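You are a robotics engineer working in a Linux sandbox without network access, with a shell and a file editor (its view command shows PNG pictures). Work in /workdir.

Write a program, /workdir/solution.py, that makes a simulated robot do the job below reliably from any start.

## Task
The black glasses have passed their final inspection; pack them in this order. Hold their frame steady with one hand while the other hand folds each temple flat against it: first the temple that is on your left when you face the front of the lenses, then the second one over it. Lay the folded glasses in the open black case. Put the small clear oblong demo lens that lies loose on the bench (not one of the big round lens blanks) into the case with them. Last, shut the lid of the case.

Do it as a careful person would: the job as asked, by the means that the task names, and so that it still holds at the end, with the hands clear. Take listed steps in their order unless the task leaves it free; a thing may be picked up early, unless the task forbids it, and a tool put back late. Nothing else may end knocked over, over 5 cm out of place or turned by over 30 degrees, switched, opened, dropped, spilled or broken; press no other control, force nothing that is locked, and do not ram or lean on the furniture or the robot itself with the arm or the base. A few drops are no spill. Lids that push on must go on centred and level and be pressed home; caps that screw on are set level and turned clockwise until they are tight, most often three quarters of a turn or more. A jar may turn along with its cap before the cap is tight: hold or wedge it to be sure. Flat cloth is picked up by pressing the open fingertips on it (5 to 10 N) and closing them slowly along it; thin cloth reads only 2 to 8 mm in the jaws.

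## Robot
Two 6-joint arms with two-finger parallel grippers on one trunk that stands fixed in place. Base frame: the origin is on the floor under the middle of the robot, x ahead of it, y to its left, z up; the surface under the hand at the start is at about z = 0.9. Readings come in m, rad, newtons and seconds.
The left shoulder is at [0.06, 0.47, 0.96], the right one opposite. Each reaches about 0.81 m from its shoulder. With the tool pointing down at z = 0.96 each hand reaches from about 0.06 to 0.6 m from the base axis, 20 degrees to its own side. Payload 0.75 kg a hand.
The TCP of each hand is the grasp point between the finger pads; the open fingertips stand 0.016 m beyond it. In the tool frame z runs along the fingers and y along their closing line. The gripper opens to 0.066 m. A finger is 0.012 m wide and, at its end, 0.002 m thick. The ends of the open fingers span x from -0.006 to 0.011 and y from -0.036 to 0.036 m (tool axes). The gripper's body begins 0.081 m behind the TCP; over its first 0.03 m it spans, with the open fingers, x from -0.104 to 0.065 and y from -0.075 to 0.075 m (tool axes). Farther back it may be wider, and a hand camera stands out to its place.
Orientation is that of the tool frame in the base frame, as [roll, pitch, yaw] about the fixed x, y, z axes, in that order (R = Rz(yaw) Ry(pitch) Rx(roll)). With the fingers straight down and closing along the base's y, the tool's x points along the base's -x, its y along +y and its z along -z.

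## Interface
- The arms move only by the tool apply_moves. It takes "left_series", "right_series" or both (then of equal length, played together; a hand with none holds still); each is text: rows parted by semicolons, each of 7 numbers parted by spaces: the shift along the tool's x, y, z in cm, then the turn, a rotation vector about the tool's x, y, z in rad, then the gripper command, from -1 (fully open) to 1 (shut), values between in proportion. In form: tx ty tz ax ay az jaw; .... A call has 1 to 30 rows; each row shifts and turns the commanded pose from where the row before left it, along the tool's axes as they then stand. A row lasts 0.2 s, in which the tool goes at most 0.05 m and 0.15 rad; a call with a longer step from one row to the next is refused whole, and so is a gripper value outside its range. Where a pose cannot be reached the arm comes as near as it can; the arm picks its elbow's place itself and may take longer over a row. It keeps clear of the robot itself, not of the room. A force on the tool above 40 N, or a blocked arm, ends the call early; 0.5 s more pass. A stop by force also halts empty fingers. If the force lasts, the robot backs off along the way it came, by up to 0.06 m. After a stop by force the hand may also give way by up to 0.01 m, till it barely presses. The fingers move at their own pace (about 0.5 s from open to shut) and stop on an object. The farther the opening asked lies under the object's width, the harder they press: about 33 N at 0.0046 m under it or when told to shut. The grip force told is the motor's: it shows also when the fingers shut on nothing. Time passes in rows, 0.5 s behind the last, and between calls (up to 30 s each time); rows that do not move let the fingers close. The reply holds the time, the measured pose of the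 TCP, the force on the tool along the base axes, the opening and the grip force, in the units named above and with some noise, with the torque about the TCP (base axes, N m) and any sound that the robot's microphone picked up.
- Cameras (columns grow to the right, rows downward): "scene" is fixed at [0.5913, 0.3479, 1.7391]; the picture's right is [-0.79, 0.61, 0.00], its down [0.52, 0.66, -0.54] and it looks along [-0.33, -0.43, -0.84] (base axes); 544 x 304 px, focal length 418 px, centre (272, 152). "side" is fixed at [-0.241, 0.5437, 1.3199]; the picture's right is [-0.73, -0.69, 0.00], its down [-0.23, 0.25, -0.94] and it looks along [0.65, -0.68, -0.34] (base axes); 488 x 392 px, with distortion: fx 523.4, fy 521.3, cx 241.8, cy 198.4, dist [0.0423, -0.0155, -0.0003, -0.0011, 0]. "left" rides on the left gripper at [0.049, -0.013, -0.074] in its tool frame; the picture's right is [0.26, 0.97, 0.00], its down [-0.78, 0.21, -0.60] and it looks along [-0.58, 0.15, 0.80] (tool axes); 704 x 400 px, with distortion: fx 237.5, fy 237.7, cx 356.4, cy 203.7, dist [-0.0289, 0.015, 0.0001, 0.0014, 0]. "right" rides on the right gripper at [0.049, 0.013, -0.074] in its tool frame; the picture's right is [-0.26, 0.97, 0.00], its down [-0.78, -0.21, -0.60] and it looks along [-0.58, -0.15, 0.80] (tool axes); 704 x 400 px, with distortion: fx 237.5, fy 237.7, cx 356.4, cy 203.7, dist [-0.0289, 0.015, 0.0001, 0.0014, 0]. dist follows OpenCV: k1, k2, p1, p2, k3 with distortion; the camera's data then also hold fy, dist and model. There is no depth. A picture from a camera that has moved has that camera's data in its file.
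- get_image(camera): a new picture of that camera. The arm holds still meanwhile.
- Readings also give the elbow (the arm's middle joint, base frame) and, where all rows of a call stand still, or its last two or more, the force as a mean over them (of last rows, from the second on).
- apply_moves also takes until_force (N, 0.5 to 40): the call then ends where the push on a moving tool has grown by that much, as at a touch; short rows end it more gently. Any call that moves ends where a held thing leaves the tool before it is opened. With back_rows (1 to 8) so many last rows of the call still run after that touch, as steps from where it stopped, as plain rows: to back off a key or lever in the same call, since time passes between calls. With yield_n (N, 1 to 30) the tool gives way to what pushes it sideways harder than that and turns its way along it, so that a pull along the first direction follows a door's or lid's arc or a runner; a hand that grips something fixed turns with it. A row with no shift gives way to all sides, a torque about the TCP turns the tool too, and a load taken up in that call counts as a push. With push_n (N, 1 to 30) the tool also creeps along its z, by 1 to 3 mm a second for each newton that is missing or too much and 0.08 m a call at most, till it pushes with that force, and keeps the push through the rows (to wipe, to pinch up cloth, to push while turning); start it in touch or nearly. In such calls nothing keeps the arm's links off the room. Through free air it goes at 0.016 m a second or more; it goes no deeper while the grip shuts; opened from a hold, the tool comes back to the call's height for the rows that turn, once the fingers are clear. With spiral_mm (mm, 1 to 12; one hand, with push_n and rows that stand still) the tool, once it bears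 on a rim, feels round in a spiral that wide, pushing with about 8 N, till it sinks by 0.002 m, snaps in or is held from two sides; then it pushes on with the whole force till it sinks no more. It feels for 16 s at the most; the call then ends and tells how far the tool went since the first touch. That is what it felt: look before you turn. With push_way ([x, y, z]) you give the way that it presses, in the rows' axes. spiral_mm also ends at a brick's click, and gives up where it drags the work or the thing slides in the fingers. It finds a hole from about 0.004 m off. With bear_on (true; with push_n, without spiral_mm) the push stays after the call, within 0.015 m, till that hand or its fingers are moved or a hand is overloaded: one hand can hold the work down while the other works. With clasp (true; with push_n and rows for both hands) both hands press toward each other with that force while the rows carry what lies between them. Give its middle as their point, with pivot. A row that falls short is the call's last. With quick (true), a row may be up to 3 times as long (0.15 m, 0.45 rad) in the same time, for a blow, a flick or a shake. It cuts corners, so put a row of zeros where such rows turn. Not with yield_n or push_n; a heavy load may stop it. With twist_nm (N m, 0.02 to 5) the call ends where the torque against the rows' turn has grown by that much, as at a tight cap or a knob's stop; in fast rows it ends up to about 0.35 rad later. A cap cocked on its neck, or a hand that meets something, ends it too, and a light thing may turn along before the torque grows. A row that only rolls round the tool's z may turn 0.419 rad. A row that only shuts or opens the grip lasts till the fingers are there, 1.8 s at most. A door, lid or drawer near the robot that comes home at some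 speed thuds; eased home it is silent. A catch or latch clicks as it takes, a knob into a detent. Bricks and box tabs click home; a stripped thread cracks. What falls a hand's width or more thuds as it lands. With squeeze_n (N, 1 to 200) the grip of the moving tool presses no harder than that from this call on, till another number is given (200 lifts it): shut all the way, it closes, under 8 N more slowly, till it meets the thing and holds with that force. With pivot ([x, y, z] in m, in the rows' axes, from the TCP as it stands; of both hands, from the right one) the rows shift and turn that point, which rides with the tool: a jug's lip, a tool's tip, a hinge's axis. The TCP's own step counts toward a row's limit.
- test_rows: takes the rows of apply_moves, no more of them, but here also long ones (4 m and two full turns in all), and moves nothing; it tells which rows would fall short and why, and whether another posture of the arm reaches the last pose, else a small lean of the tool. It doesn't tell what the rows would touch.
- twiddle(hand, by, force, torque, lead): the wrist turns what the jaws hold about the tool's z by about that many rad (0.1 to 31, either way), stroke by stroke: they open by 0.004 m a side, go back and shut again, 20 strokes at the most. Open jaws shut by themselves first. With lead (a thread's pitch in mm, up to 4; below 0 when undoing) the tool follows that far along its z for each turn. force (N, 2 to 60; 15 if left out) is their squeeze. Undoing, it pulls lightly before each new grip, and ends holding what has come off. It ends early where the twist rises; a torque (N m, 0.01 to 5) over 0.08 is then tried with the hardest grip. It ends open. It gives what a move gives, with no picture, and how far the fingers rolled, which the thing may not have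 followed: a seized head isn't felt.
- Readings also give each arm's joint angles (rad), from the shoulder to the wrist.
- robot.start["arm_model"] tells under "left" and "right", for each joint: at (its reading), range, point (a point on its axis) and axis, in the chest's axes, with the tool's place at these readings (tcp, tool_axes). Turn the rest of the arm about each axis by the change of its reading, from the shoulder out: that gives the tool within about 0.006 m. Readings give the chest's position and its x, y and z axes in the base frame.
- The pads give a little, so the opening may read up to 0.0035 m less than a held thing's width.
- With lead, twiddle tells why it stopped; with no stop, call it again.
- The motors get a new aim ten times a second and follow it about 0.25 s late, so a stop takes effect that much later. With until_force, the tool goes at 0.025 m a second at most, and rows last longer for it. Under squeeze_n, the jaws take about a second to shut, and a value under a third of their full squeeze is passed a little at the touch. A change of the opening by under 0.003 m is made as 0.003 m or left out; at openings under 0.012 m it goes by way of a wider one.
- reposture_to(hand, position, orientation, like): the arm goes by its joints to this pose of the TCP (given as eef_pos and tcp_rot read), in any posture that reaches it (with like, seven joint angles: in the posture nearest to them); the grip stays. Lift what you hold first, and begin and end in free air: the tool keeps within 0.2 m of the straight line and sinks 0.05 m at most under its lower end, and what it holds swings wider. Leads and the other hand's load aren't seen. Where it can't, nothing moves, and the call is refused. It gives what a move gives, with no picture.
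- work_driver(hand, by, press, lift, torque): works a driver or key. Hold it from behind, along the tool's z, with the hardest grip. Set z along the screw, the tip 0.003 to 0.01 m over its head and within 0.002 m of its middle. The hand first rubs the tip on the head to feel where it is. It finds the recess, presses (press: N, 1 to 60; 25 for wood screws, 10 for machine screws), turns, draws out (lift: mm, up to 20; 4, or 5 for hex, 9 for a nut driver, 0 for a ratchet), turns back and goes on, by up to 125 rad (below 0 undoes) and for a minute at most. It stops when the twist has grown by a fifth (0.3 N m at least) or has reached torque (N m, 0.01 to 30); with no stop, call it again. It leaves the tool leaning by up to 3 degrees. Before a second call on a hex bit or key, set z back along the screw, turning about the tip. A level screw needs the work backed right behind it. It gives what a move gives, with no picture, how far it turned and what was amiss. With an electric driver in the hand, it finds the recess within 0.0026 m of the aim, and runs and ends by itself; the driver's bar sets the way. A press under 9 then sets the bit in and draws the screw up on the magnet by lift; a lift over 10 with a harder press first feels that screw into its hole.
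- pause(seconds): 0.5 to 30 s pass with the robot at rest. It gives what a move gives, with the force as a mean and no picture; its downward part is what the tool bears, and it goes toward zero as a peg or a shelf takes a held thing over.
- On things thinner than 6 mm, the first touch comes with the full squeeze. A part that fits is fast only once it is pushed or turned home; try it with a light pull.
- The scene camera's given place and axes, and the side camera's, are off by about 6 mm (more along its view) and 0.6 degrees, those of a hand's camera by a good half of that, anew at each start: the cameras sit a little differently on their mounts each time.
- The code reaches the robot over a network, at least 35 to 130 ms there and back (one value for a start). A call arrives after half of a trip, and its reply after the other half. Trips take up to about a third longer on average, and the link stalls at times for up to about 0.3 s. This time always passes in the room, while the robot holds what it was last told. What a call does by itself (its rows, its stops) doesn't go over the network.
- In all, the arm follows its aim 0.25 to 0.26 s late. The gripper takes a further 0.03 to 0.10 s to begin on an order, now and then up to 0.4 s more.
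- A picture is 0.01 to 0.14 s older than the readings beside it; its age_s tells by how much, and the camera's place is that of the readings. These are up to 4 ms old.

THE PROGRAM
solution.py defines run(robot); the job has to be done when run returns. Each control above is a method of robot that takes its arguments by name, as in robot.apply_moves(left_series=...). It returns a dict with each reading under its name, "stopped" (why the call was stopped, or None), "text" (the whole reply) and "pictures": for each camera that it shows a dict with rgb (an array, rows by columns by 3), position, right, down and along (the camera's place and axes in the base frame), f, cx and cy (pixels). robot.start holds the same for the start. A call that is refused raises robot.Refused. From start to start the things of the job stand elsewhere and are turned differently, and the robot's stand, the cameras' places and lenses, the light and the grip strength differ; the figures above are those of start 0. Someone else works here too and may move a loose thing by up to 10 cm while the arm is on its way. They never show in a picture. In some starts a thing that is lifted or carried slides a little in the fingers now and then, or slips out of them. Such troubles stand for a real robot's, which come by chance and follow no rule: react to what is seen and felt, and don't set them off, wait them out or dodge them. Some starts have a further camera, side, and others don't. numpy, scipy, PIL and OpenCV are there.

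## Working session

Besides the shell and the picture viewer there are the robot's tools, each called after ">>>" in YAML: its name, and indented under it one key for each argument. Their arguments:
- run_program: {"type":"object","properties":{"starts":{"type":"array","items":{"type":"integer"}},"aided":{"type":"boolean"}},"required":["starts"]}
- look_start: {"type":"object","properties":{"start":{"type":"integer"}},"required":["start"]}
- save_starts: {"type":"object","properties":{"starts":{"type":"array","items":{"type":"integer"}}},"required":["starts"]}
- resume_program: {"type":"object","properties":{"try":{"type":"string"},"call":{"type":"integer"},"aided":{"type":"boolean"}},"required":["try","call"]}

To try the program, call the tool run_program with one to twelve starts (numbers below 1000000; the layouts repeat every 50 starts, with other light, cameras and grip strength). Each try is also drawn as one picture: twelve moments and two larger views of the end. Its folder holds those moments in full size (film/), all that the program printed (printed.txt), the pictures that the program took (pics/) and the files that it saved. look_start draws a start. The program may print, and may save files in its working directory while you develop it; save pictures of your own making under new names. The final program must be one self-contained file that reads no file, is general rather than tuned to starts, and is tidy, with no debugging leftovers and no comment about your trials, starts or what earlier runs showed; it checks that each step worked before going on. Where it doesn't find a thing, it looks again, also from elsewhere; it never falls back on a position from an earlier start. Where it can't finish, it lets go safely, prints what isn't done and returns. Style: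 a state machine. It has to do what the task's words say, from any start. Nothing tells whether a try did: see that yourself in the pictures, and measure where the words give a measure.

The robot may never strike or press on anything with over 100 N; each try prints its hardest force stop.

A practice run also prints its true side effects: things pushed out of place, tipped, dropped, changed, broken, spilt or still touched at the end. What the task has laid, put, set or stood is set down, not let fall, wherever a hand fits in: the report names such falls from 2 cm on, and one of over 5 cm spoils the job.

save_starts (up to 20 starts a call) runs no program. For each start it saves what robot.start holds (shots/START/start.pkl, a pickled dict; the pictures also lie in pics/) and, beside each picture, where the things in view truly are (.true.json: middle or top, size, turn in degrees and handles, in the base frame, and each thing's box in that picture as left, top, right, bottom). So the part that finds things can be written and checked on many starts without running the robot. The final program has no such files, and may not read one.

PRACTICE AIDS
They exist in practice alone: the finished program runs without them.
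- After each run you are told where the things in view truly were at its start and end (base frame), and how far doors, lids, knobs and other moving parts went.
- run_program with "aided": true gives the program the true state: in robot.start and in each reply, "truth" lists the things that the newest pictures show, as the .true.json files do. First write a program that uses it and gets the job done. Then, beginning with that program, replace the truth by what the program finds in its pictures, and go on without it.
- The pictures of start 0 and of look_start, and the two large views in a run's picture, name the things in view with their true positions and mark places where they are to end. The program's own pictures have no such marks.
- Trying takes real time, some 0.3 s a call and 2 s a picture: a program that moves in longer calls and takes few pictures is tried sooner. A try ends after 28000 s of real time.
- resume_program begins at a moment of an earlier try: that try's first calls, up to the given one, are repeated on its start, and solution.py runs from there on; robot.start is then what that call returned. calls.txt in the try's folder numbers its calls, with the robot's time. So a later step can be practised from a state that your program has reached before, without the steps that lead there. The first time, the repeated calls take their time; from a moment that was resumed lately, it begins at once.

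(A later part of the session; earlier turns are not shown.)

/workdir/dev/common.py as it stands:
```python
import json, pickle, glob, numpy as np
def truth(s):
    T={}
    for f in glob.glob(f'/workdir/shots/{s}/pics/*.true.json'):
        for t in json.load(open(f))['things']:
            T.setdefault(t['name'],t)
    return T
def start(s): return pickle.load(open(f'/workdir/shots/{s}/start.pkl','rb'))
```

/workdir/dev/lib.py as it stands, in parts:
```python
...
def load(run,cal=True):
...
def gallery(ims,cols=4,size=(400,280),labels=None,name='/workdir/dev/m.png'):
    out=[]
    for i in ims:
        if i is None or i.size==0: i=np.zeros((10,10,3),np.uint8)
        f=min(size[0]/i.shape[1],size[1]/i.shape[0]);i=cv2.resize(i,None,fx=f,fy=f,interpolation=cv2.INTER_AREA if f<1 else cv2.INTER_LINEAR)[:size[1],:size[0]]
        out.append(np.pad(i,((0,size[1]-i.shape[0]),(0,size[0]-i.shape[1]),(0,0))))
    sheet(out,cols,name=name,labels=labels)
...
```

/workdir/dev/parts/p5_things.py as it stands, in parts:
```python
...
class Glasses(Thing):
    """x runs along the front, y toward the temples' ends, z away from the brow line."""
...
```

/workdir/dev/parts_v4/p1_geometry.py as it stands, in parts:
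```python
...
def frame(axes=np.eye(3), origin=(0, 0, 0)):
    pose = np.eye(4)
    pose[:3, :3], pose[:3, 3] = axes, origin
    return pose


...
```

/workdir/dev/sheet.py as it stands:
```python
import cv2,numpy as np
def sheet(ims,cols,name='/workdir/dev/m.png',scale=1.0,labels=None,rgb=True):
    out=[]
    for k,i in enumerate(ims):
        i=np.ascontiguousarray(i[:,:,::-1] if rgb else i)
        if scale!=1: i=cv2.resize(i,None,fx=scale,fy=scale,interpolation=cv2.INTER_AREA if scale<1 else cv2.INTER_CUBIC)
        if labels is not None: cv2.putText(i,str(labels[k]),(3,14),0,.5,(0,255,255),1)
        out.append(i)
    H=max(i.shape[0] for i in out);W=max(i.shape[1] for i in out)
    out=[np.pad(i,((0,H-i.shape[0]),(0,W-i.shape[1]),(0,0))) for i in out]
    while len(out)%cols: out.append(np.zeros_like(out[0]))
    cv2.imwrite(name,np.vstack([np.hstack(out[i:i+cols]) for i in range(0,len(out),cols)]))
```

```bash
cd /workdir/dev; cat parts/p5_things.py; cat lib.py
```

```text
# ---------------------------------------------------------------- the things, and fitting them to pictures

class Thing:
    """A known shape with a pose and hinge angles. In the pictures, its cue is lower than around it."""

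    PEAKS = 1  # how many times the usual number of likely places a search tries

    def __init__(self, pose, angles=()):
        self.pose, self.angles = pose, np.array(angles, float)
        self.support, self.probes = 0.0, 0

    @property
    def merit(self):
        return (self.support - 0.2) * self.probes

    @property
    def seen(self):
        return self.support > self.CONVINCING and self.probes > 30

    @property
    def glimpsed(self):
        return self.support > 0.6 * self.CONVINCING and self.probes > 30

    @property
    def ready(self):
        """Whether it can go into the case as it is."""
        return True

    def points(self):
        return carry(self.pose, self.shape())

    def middle(self):
        return self.points().mean(0)

    def off(self, other):
        """How far this outline lies from another one."""
        return np.percentile(cKDTree(other.points()).query(self.points())[0], 90)

    def shapes(self, any_way=False):
        """The ways that it is likely to lie on the bench, or else all that it can."""
        return [self.lying(np.eye(3), BENCH)]

    def perches(self):
        """The ways that it can lie once it has fallen into or onto the case."""
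        return [self.lying(rx(tilt), BENCH + rise) for tilt, rise in itertools.product(self.TILTS, self.RISES)]

    def wires(self):
        """The points that show as lines."""
        return self.points()

    @classmethod
    def lines(cls, view):
        """How much each pixel looks like a line of this thing."""
        cue = cv2.GaussianBlur(cls.cue(view).astype(np.float32), (0, 0), 0.7)
        dip = cv2.morphologyEx(cue, cv2.MORPH_BLACKHAT, np.ones((cls.LINE, cls.LINE), np.uint8))
        return cls.strength(dip, cue + dip)

    @classmethod
    def strength(cls, step, around):
        """From 0 to 1: how clear an edge a step in the cue makes; less will do in the shade."""
        return np.minimum(step / np.minimum(cls.CONTRAST, 0.3 * np.abs(around) + 5), 1)

    def changed(self, by):
        """A copy that is shifted, turned about its middle and bent at its hinges."""
        pose = frame(turn(by[3:6]) @ self.pose[:3, :3], self.pose[:3, 3] + by[:3])
        return type(self)(pose, self.angles + by[6:])

    def placed(self, pose):
        return type(self)(pose, self.angles)

    def bent(self, angles):
        return type(self)(self.pose, angles)

    def lying(self, axes, level):
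        """A copy with these axes that rests on a surface, over the origin."""
        lowest = (self.shape() @ axes[2]).min() - self.SKIN
        return self.placed(frame(axes, [0, 0, level - lowest]))

    def wire_edges(self, view, pixels, strands, girth):
        """Both edges of thin parts: point numbers, outward normals, half widths in pixels."""
        index = np.concatenate(strands)
        along = unit(np.vstack([np.gradient(pixels[strand], axis=0) for strand in strands]))
        normal = along[:, ::-1] * [1, -1]
        across = normal @ view.pose[:3, :2].T @ self.pose[:3, :3]
        half = norm(across * girth, axis=1) * view.focal[0] / np.maximum(view.depth(self.points()[index]), 0.02)
        return np.tile(index, 2), np.vstack([normal, -normal]), np.tile(half, 2)

    def feel(self, view, shifts):
        """For the shape's edges in view: how well the picture shows an edge at each sideways shift."""
        points = self.points()
        pixels = view.project(points)
        index, normal, half = self.edges(view, pixels)
        seen = view.sees(points[index])
        index, normal, half = index[seen], normal[seen], half[seen, None]

        def profile(offset):
            at = pixels[index, None] + normal[:, None] * (shifts + offset)[..., None]
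            return sample(view.layer(self.cue), at)

        inner = np.where(half > 0, np.maximum(half - 1.3, 0), -1.3)
        around = profile(half + 1.3)
        step = np.maximum(np.nan_to_num(around - profile(inner)), 0)
        crest = (step / (ndimage.maximum_filter1d(step, 9, axis=1) + 1e-6)) ** 4
        return index, normal, self.strength(step, np.nan_to_num(around)) ** 2 * crest

    def settle(self, views, spread, tries):
        """The best of several fits, begun from poses scattered within the spread."""
        scatter = np.random.default_rng(0).normal(size=(tries, len(spread))) * np.sign(np.arange(tries))[:, None]
        return best(self.changed(by * spread).fit(views, spread, 10) for by in scatter)

    def turned(self, angle):
        """Of a held thing: a copy that has turned about the fingers' closing line."""
        return self.placed(frame(ry(angle)) @ self.pose)

    def slid(self, view, spread):
        """Of a held thing: the best fit, however it may have turned in the fingers."""
        return best(self.turned(angle).fit([view], spread, 20) for angle in self.SLIDES)

    def weighed(self, views):
        """The best of this fit and of those that it could be mistaken for."""
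        return self

    def judge(self, views):
        """Count the edges that are in view, and the share that the pictures bear out beyond chance."""
        edges = np.vstack([self.feel(view, np.arange(-8, 8.1, 0.5))[2] for view in views])
        inside, on, outside = (edges[:, first:first + 7].max(1).sum() for first in (2, 13, 24))
        self.support, self.probes = (on - min(inside, outside)) / (len(edges) + 5), len(edges)
        return self

    def fit(self, views, spread, reach=14):
        """The thing moved, within a spread for each freedom, until its edges lie on those pictured."""
        spread = np.array(spread, float)
        by = np.zeros(len(spread))
        for span in (reach, max(reach / 2, 5), 4):
            shifts = np.arange(-span, span + 0.1, 0.5)
            now = self.changed(by)
            nudged = np.array([self.changed(by + nudge).points() for nudge in np.diag(spread * 0.01)])
            slopes, edges = [], []
            for view in views:
                index, normal, edge = now.feel(view, shifts)
                moved = view.project(nudged[:, index]) - view.project(now.points()[index])
                slopes.append((moved * normal).sum(2).T / 0.01)
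                edges.append(edge)
            slopes, edges = np.vstack(slopes), np.vstack(edges)
            step = np.zeros(len(spread))
            for blur in np.geomspace(span / 2, span / 6, 14):
                pull = edges * np.exp(-0.5 * ((shifts - (slopes @ step)[:, None]) / blur) ** 2)
                total = pull.sum(1) + 1e-9
                weighted = slopes.T * (total / (total + 0.6) / (1.5 + 0.5 * blur ** 2))
                step = np.linalg.solve(weighted @ slopes + np.eye(len(spread)),
                                       weighted @ (pull @ shifts / total) - by / spread)
            by = by + step * spread
        return self.changed(by).judge(views)


def mirrored(points):
    return points * [-1, 1, 1]


class Glasses(Thing):
    """x runs along the front, y toward the temples' ends, z away from the brow line."""

    NAME, CONTRAST, LINE, CONVINCING, SKIN = "glasses", 40, 17, 0.42, 0.002
    RESTING = [0.006, 0.006, 0.003, 0.02, 0.02, 0.08, 0.01, 0.01]
    PACKED = [0.005, 0.005, 0.003, 0.06, 0.06, 0.08, 0.003, 0.003]
    HELD = [0.0004, 0.001, 0.0004, 0.015, 0.005, 0.015, 0.02, 0.02]  # these four in the tool's axes
    SLID = [0.004, 0.001, 0.005, 0.015, 0.08, 0.015, 0.01, 0.01]
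    SHIFTED = [0.003, 0.001, 0.003, 0.015, 0.005, 0.015, 0.01, 0.01]
    SIGHTED = [0.005, 0.005, 0.005, 0.02, 0.08, 0.02, 0.02, 0.02]
    FIRM, SLIDES, DOUBT = (HELD, SHIFTED), rad(np.arange(-64, 65, 8)), 1.8  # the holding hand sees it edge-on
    TILTS, RISES = rad([0, 30, -30, 60, -60, 90, -90, 180]), (0.004, 0.02)
    AS_FOUND, FOLDED = [0, 0], rad([89, 85])  # the second temple comes to rest on the first
    RIM = curve([[9.7, -10.6], [12.2, 1.4], [15.8, 12.4], [25.4, 17.0], [39.4, 16.7], [55.5, 15.5],
                 [62.7, 6.9], [65.4, -5.8], [64.0, -14.2], [49.6, -16.5], [35.2, -15.9], [18.5, -15.6]], 32, True)
    RIM = np.column_stack([RIM[:, 0], 1.642 * RIM[:, 0] ** 2 + 0.0135 * RIM[:, 1] - 0.0066, RIM[:, 1]])
    BRIDGE = np.array([[x, -0.0065, -0.0122] for x in (-0.004, 0, 0.004)])
    TEMPLE = curve([[70.0, 5.9, -12.4], [71.4, 30.4, -12.9], [72.4, 54.5, -13.5], [72.3, 81.1, -14.2],
                    [70.0, 103.5, -13.8], [68.0, 115.3, -9.9], [65.3, 130.1, -2.4], [62.7, 143.1, 5.2]], 24)
    HINGE = np.array([0.067, 0.0055, -0.013])
    STRANDS = np.split(np.arange(115), [32, 64, 67, 91])
    LINKS = np.concatenate([strand[:-1] for strand in STRANDS])
    GIRTH = np.array([[2.45, 2.4, 2.45]] * 64 + [[5.5, 2.4, 5.5]] * 3
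                     + 2 * [[2.4, 2.4, height] for height in (5.2, 4.0, 3.5) for _ in range(8)]) / 1000

    @staticmethod
    def cue(view):
        return 2.0 * view.rgb[..., 1] - view.rgb[..., 0]

    @property
    def ready(self):
        return self.folded(0) and self.folded(1)

    def folded(self, temple):
        return self.angles[temple] > self.FOLDED[temple] - rad(5)

    def swung(self, temple, angle):
        return self.bent(np.where(np.arange(2) == temple, angle, self.angles))

    def darkness(self, view):
        """For each point: how clearly its wire stands out from both sides; NaN where that is not in view."""
        points = self.points()
        pixels = view.project(points)
        index, normal, half = self.edges(view, pixels)

        def mean(offsets):
            return sample(view.layer(self.cue), pixels[index, None] + normal[:, None] * offsets[..., None]).mean(1)

        inside, beside = mean(half[:, None] * np.linspace(-0.6, 0.6, 5)), mean(1.3 * half[:, None] + [2, 3, 4])
        sides = np.where(view.sees(points[index]), self.strength(np.maximum(beside - inside, 0), beside), np.nan)
        least = np.full(len(points), np.nan)
        np.fmin.at(least, index, sides)
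        return least

    def temple_shown(self, view, temple):
        """The angle of a temple that a view bears out best; 0 where it does not show the temple."""
        shifts, strand = np.arange(-4, 4.1, 0.5), self.STRANDS[3 + temple]

        def gain(angle):
            swung = self.swung(temple, angle)
            index, _, edges = swung.feel(view, shifts)
            sharp = (edges * np.exp(-0.5 * (shifts / 2.5) ** 2)).max(1)[np.isin(index, strand)]
            return (sharp - 0.3).sum() / 2 + np.nansum(swung.darkness(view)[strand] - 0.3)

        angle = max(np.arange(0, self.FOLDED[temple] + 0.005, rad(0.5)), key=gain)
        return angle if gain(angle) > 2.5 else 0.0

    def shape(self):
        first, second = (carry(about(rz(angle), self.HINGE), self.TEMPLE) for angle in self.angles)
        return np.vstack([mirrored(self.RIM), self.RIM, self.BRIDGE, mirrored(first), second])

    def edges(self, view, pixels):
        """The edges of the wires, where they do not run into one another."""
        index, normal, half = self.wire_edges(view, pixels, self.STRANDS, self.GIRTH)
        beside = pixels[index] + normal * (half[:, None] + 2)
        first, run = pixels[self.LINKS], pixels[self.LINKS + 1] - pixels[self.LINKS]
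        along = np.clip(((beside[:, None] - first) * run).sum(2) / ((run ** 2).sum(1) + 1e-9), 0, 1)
        free = (norm(beside[:, None] - first - along[..., None] * run, axis=2) > half[self.LINKS] + 0.5).all(1)
        return index[free], normal[free], half[free]


class Lens(Thing):
    """The demo lens; only its pale edge shows. x runs along it."""

    NAME, CONTRAST, LINE, CONVINCING, SKIN = "demo lens", 12, 7, 0.37, 0.0025
    RESTING = [0.005, 0.005, 0.002, 0.015, 0.015, 0.15]
    PACKED = [0.006, 0.006, 0.005, 0.3, 0.3, 0.2]
    FIRM = [[0.0002, 0.0002, 0.0002, 0.01, 0.01, 0.01]]
    SLID = [0.006, 0.002, 0.003, 0.1, 0.3, 0.2]
    SLIDES, DOUBT, PEAKS = [0.0], 1.15, 4
    TILTS, RISES = rad([0, 25]), (0.004, 0.014, 0.024, 0.034)
    AS_FOUND = []
    HALF = [[25.3, 0, 0], [24.3, 9.1, 0], [13.6, 15.3, 0], [0, 15.7, 0], [-13.6, 15.3, 0], [-24.3, 9.1, 0]]
    EDGE = curve(HALF + [[-x, -y, z] for x, y, z in HALF], 40, True)

    @staticmethod
    def cue(view):
        return view.rgb[..., 0] - 2.0 * view.rgb[..., 2]

    def shape(self):
        return self.EDGE

    def edges(self, view, pixels):
        return self.wire_edges(view, pixels, [np.arange(len(self.EDGE))], 0.0007)


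class Case(Thing):
    """Two shells. x runs along them, y toward the hinge; the origin is halfway up the lower one."""

    NAME, CONTRAST, LINE, CONVINCING, SKIN = "case", 30, 17, 0.4, 0.0
    RESTING = [0.006, 0.006, 0.003, 0.015, 0.015, 0.08, 0.04]
    HALF = [[24.4, -34.5], [45.7, -35.7], [64.4, -32.4], [79.5, -23.5], [85, -11.1], [85.5, 1], [83.7, 12.9],
            [75, 24], [59.4, 30.9], [40.4, 33.8]]
    RIM = curve([[0, -32.6]] + HALF + [[0, 34.6]] + [[-x, y] for x, y in HALF[::-1]], 56, True)
    FLAP = (RIM[:, 1] > 0) & (np.abs(RIM[:, 0]) < 0.042)  # the lining covers the rim at the hinge
    HINGE = np.array([0, 0.038, 0.015])
    FLOOR, OPEN = -0.012, rad(138)
    AS_FOUND = [OPEN]
    PUSHED = [0.01, 0.01, 0.0005, 0.005, 0.005, 0.12, 0.06]
    # Rings of each shell: height from the rim, and the share of the rim's length and width.
    BASE = [(0, 1, 1), (-0.005, 1.01, 1.03), (-0.016, 1.005, 0.99), (-0.026, 0.945, 0.9), (-0.03, 0.85, 0.6)]
    LID = [(0, 1, 1.01), (0.0065, 1, 1.01), (0.014, 0.96, 0.94), (0.017, 0.82, 0.66), (0.0185, 0.5, 0.3)]
    cue = staticmethod(green)

    def shell(self, rings):
        return np.vstack([np.column_stack([self.RIM * [x, y], np.full(len(self.RIM), self.HINGE[2] + z)])
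                          for z, x, y in rings])

    def shape(self):
        return np.vstack([self.shell(self.BASE), carry(about(rx(-self.angles[0]), self.HINGE), self.shell(self.LID))])

    def shapes(self, any_way=False):
        tipped = self.bent([self.OPEN]).lying(rx(self.OPEN - np.pi), BENCH)
        angles = np.linspace(0, self.OPEN, 7) if any_way else self.angles
        return [self.bent([angle]).lying(np.eye(3), BENCH) for angle in angles] + [tipped]

    def weighed(self, views):
        """The lower shell looks alike from both ends, and by itself it looks like a shut case."""
        ways = [Case(self.pose @ frame(rz(spin)), [angle]).judge(views)
                for spin, angle in itertools.product((0, np.pi), np.linspace(0, self.OPEN, 47))]
        ways.sort(key=lambda way: -way.merit)
        return best([self] + [way.fit(views, self.RESTING, 8) for way in ways[:5]])

    @property
    def tipped(self):
        return self.pose[2, 2] < np.cos(rad(15))

    def standing(self, angle, shift=0.0):
        """The case rolled onto its bottom and shifted along its y, with the lid at an angle."""
        heel = np.array([0, 0.028, self.FLOOR])
        stood = self.bent([0.0]).lying(rz(heading(self.pose)), self.points()[:, 2].min()).pose
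        by = carry(self.pose, heel) - carry(stood, heel - [0, shift, 0])
        return Case(shifted(stood, by * [1, 1, 0]), [angle])

    def lid_frames(self, goal, count):
        """The frames of the lid on its way to where it is on another case."""
        return [between(self.pose, goal.pose, share) @ about(rx(-angle), self.HINGE) for share, angle in
                zip(np.linspace(0, 1, count), np.linspace(self.angles[0], goal.angles[0], count))]

    def holds(self, thing):
        """Whether a thing lies within the lower shell, low enough for the lid to shut."""
        inside = carry(inverse(self.pose), thing.points())
        rim = self.RIM.astype(np.float32)
        out = max(-cv2.pointPolygonTest(rim, (x, y), True) for x, y, _ in inside)
        return out < 0.004 and inside[:, 2].max() < self.HINGE[2] + 0.017

    def wires(self):
        return self.points().reshape(2, -1, 3)[:, :len(self.RIM)].reshape(-1, 3)

    def edges(self, view, pixels):
        """The outline of the two shells, and the inner edge of each rim that the camera looks into."""
        points = self.points()
        shells = np.split(np.arange(len(points)), 2)
        rims = [shell[:len(self.RIM)] for shell in shells]
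        shells = [shell[view.depth(points[shell]) > 0.02] for shell in shells]
        found = [(np.zeros(0, int), np.zeros((0, 2)), np.zeros(0))]
        if min(map(len, shells)) < 60:
            return found[0]
        hulls = [shell[cv2.convexHull(pixels[shell].astype(np.float32), returnPoints=False)[:, 0]] for shell in shells]
        for own, other, rim, shell in zip(hulls, hulls[::-1], rims, shells):
            def outward(loop):
                normal = unit(np.roll(pixels[loop], -1, 0) - np.roll(pixels[loop], 1, 0))[:, ::-1] * [1, -1]
                return normal * np.sign((normal * (pixels[loop] - pixels[loop].mean(0))).sum())

            def beyond(loop):
                cover = pixels[other].astype(np.float32)
                return np.array([-cv2.pointPolygonTest(cover, tuple(p), True) for p in pixels[loop]])

            shown = beyond(own) > 0
            found.append((own[shown], outward(own)[shown], np.zeros(shown.sum())))
            middle = points[rim].mean(0)
            if unit(middle - points[shell].mean(0)) @ unit(view.pose[:3, 3] - middle) > 0.35:
                half = 0.0012 * view.focal[0] / np.maximum(view.depth(points[rim]), 0.02)
                shown = (beyond(rim) > 2) & ~self.FLAP
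                found.append((rim[shown], -outward(rim)[shown], half[shown]))
        return [np.concatenate(column) for column in zip(*found)]


def best(things):
    return max(things, key=lambda thing: thing.merit)


def search(shapes, views, middle, reach, count=5, spread=None, others=()):
    """The best fit of these shapes, which stand over the origin, within reach of a place and off other things."""
    cell, rung = 0.003, 0.004
    xs, ys = (np.arange(at - far, at + far, cell) for at, far in zip(middle, np.broadcast_to(reach, 2)))
    rim = int(0.17 / cell)
    slices, peaks = {}, []

    def evidence(height):
        if height not in slices:
            plan = floor_plan(xs[0] + cell * np.arange(-rim, len(xs) + rim),
                              ys[0] + cell * np.arange(-rim, len(ys) + rim), height * rung)
            seen = np.array([np.where(view.depth(plan) > 0.02,
                                      sample(view.layer(shapes[0].lines), view.project(plan)), np.nan)
                             for view in views])
            mean = (np.nansum(seen, 0) / (np.isfinite(seen).sum(0) + 1)).astype(np.float32)
            slices[height] = cv2.GaussianBlur(mean, (0, 0), 0.7) - cv2.GaussianBlur(mean, (0, 0), 3)
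        return slices[height]

    yaws = np.arange(72) * np.pi / 36
    taken = ground_gap(floor_plan(xs, ys, BENCH), others) < 0.01
    for shape in shapes:
        score = np.zeros((len(yaws), len(xs), len(ys)), np.float32)
        for layer, yaw in zip(score, yaws):
            cells = np.round(shape.wires() @ rz(yaw).T / [cell, cell, rung]).astype(int) + [rim, rim, 0]
            for i, j, height in cells:
                layer += evidence(height)[i:i + len(xs), j:j + len(ys)]
        score -= 1000 * taken
        tops = np.argwhere(score == ndimage.maximum_filter(score, 7, mode=("wrap", "nearest", "nearest")))
        for k, i, j in tops[np.argsort(-score[tuple(tops.T)])[:count * shape.PEAKS]]:
            peaks.append(shape.placed(frame(rz(yaws[k]), [xs[i], ys[j], 0]) @ shape.pose))

    def rank(fit):
        thing, height = fit
        resting = np.exp(-((thing.pose[2, 3] - height) / 0.018) ** 2)
        return (thing.support * resting - thing.CONVINCING) * np.sqrt(thing.probes) if thing.probes > 30 else -np.inf

    fits = [(thing.fit(views, spread or thing.RESTING, 8), thing.pose[2, 3]) for thing in peaks]
    return max(fits, key=rank)[0].weighed(views)
import glob,pickle,os,sys
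_src=''.join(open(f).read() for f in sorted(glob.glob('/workdir/dev/parts/p*.py')))
exec(compile(_src,'parts','exec'),globals())
from common import truth,start
from sheet import sheet
np.set_printoptions(precision=4,suppress=True,linewidth=200)
deg=np.degrees
def objT(t): return frame(rz(rad(t['yaw'])),t['centre'])
class Fake:
    def __init__(s,st): s.start=st
def load(run,cal=True):
    L=pickle.load(open(f'/workdir/runs/{run}/log.pkl','rb'));b=Body(Fake(L['start']));V=[]
    F={h:iter([f for f in sorted(glob.glob(f'/workdir/runs/{run}/pics/*_{h}.png'),key=lambda f:int(os.path.basename(f).split('_')[0])) if '/000_' not in f]) for h in('left','right')}
    for v in L['views']:
        a=b.left if v['side']=='left' else b.right;o=b.other(a)
        a.read,a.width,o.read,o.width=v['read'],v['width'],v['oread'],v['owidth']
        im=cv2.imread(next(F[v['side']]))[...,::-1]
        w=View(dict(v['pic'],rgb=im),a,o);w.n=v['n'];w.truth=v['truth'];V.append(w)
    if cal:
        f=glob.glob(f'/workdir/runs/{run}/state_24.pkl')
        if f and cal!='new':
            for a,x in zip(b.arms,pickle.load(open(f[0],'rb'))['arms']): a.zero,a.mount=x['zero'],x['mount']
        else: calibrate(b.arms,V[:16])
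        for v in V:v.place()
    return L,b,V
def old_views(s):
    V,x=pickle.load(open(f'/workdir/dev/V{s}.pkl','rb'));st=start(s);out=[]
    for v in V:
        h=v['h'] if isinstance(v['h'],str) else ('left','right')[v['h']]
        p=st['pictures'][h];w=View.__new__(View);w.rgb=np.ascontiguousarray(v['rgb']);w.focal=np.array([p['f'],p['fy']]);w.centre=np.array([p['cx'],p['cy']]);w.bend=np.array(p['dist'],float)
        w.pose=v['M'];w.hidden=v['mask']>0;w.layers={};w.arm=h;out.append(w)
    return out
def overlay(thing,v,scale=2,pad=25,color=True):
    P=thing.points();px=v.project(P);idx,n,half=thing.edges(v,px);ok=v.sees(P[idx]);im=cv2.resize(v.rgb,None,fx=scale,fy=scale,interpolation=cv2.INTER_CUBIC)
    if ok.sum()<3: return None
    hit=thing.feel(v,np.arange(-4,4.1,.5))[2][:,5:-5].max(1);q=(px[idx]+n*half[:,None])[ok]
    for p,h in zip(q,hit): cv2.circle(im,fixed((p+.5)*scale-.5).tolist(),10,(0,255,0) if h>.5 else (0,120,255),-1,shift=3)
    lo=np.maximum(q.min(0)-pad,0)*scale;hi=(q.max(0)+pad)*scale
    return im[int(lo[1]):int(hi[1]),int(lo[0]):int(hi[0])]
def gallery(ims,cols=4,size=(400,280),labels=None,name='/workdir/dev/m.png'):
    out=[]
    for i in ims:
        if i is None or i.size==0: i=np.zeros((10,10,3),np.uint8)
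        f=min(size[0]/i.shape[1],size[1]/i.shape[0]);i=cv2.resize(i,None,fx=f,fy=f,interpolation=cv2.INTER_AREA if f<1 else cv2.INTER_LINEAR)[:size[1],:size[0]]
        out.append(np.pad(i,((0,size[1]-i.shape[0]),(0,size[0]-i.shape[1]),(0,0))))
    sheet(out,cols,name=name,labels=labels)
def show(t,T=None):
    T=np.eye(4) if T is None else T
    return '%s rot %s ang %s sup %.2f n %d'%(((t.pose[:3,3]-T[:3,3])*1e3).round(1),deg(turn_of(t.pose[:3,:3]@T[:3,:3].T)).round(1),deg(t.angles).round(1),t.support,t.probes)
def runviews(run,cal):
    """views of a resumed run, calibrated by another run"""
    _,b,_=load(cal);Lg=pickle.load(open(f'/workdir/runs/{run}/log.pkl','rb'));V=[]
    F={h:iter([f for f in sorted(glob.glob(f'/workdir/runs/{run}/pics/*_{h}.png'),key=lambda f:int(os.path.basename(f).split('_')[0])) if '/000_' not in f][-sum(v['side']==h for v in Lg['views']):]) for h in('left','right')}
    for v in Lg['views']:
        a=b.left if v['side']=='left' else b.right;o=b.other(a)
        a.read,a.width,o.read,o.width=v['read'],v['width'],v['oread'],v['owidth']
        w=View(dict(v['pic'],rgb=cv2.imread(next(F[v['side']]))[...,::-1]),a,o);w.n=v['n'];w.truth=v['truth'];V.append(w)
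    return Lg,b,V
def full(thing,v,scale=1.0):
    """whole picture with the model drawn on it"""
    im=cv2.resize(v.rgb,None,fx=scale,fy=scale,interpolation=cv2.INTER_CUBIC).copy();P=thing.points();px=v.project(P);idx,n,half=thing.edges(v,px);ok=v.sees(P[idx])
    for p in px[v.depth(P)>.02]: cv2.circle(im,fixed((p+.5)*scale-.5).tolist(),6,(255,0,255),-1,shift=3)
    if ok.sum():
        hit=thing.feel(v,np.arange(-4,4.1,.5))[2][:,5:-5].max(1)
        for p,h in zip((px[idx]+n*half[:,None])[ok],hit): cv2.circle(im,fixed((p+.5)*scale-.5).tolist(),12,(0,255,0) if h>.5 else (0,120,255),-1,shift=3)
    return im
def fits(L,V,n,tag=None):
    f=[f for f in L['fits'] if f[0]==n and tag in(None,f[1])][-1];t=globals()[f[2]](f[3],f[4]);W=[v for v in V if v.n in f[5]]
    return t,[v.from_frame(v.tool) for v in W] if f[1]=='load' else W
_spy=open('/workdir/dev/spy.py').read();exec(_spy[_spy.index('def _G('):_spy.index('for _s in State:')],globals())
def state(run,n=24): return restore(pickle.load(open(f'/workdir/runs/{run}/state_{n}.pkl','rb')),None)
def roommap(P,scale=5):
    h=P.room.height;im=cv2.applyColorMap((np.clip(h/.32,0,1)*255).astype(np.uint8),cv2.COLORMAP_JET)[...,::-1].copy();im[h==0]=230
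    im=cv2.resize(im,None,fx=scale,fy=scale,interpolation=cv2.INTER_NEAREST)
    for t in P.things.values():
        for p in t.points(): cv2.circle(im,(int(((p[1]-Room.YS[0])/.01+.5)*scale),int(((p[0]-Room.XS[0])/.01+.5)*scale)),1,(0,0,0),-1)
    return im[::-1,::-1][10*scale:65*scale,15*scale:125*scale]
```

```bash
cd /workdir/dev; cat > t_x.py <<'E'
from lib import *
L,b,V=load('029_start58')
W=[v for v in V if v.n in (40,50,52,55,59,61,63,72)]
g=Glasses(frame(Rotation.from_euler('xyz',rad([180,0,-5])).as_matrix(),[.0378,-.0042,.0183]),rad([88.5,0]))
ims=[]
for v in W:
    ims.append(v.rgb)
gallery(ims,2,(704,400),[f'{v.n} {v.arm.side}' for v in W])
E
python3 t_x.py
```

```text
(no output)
```

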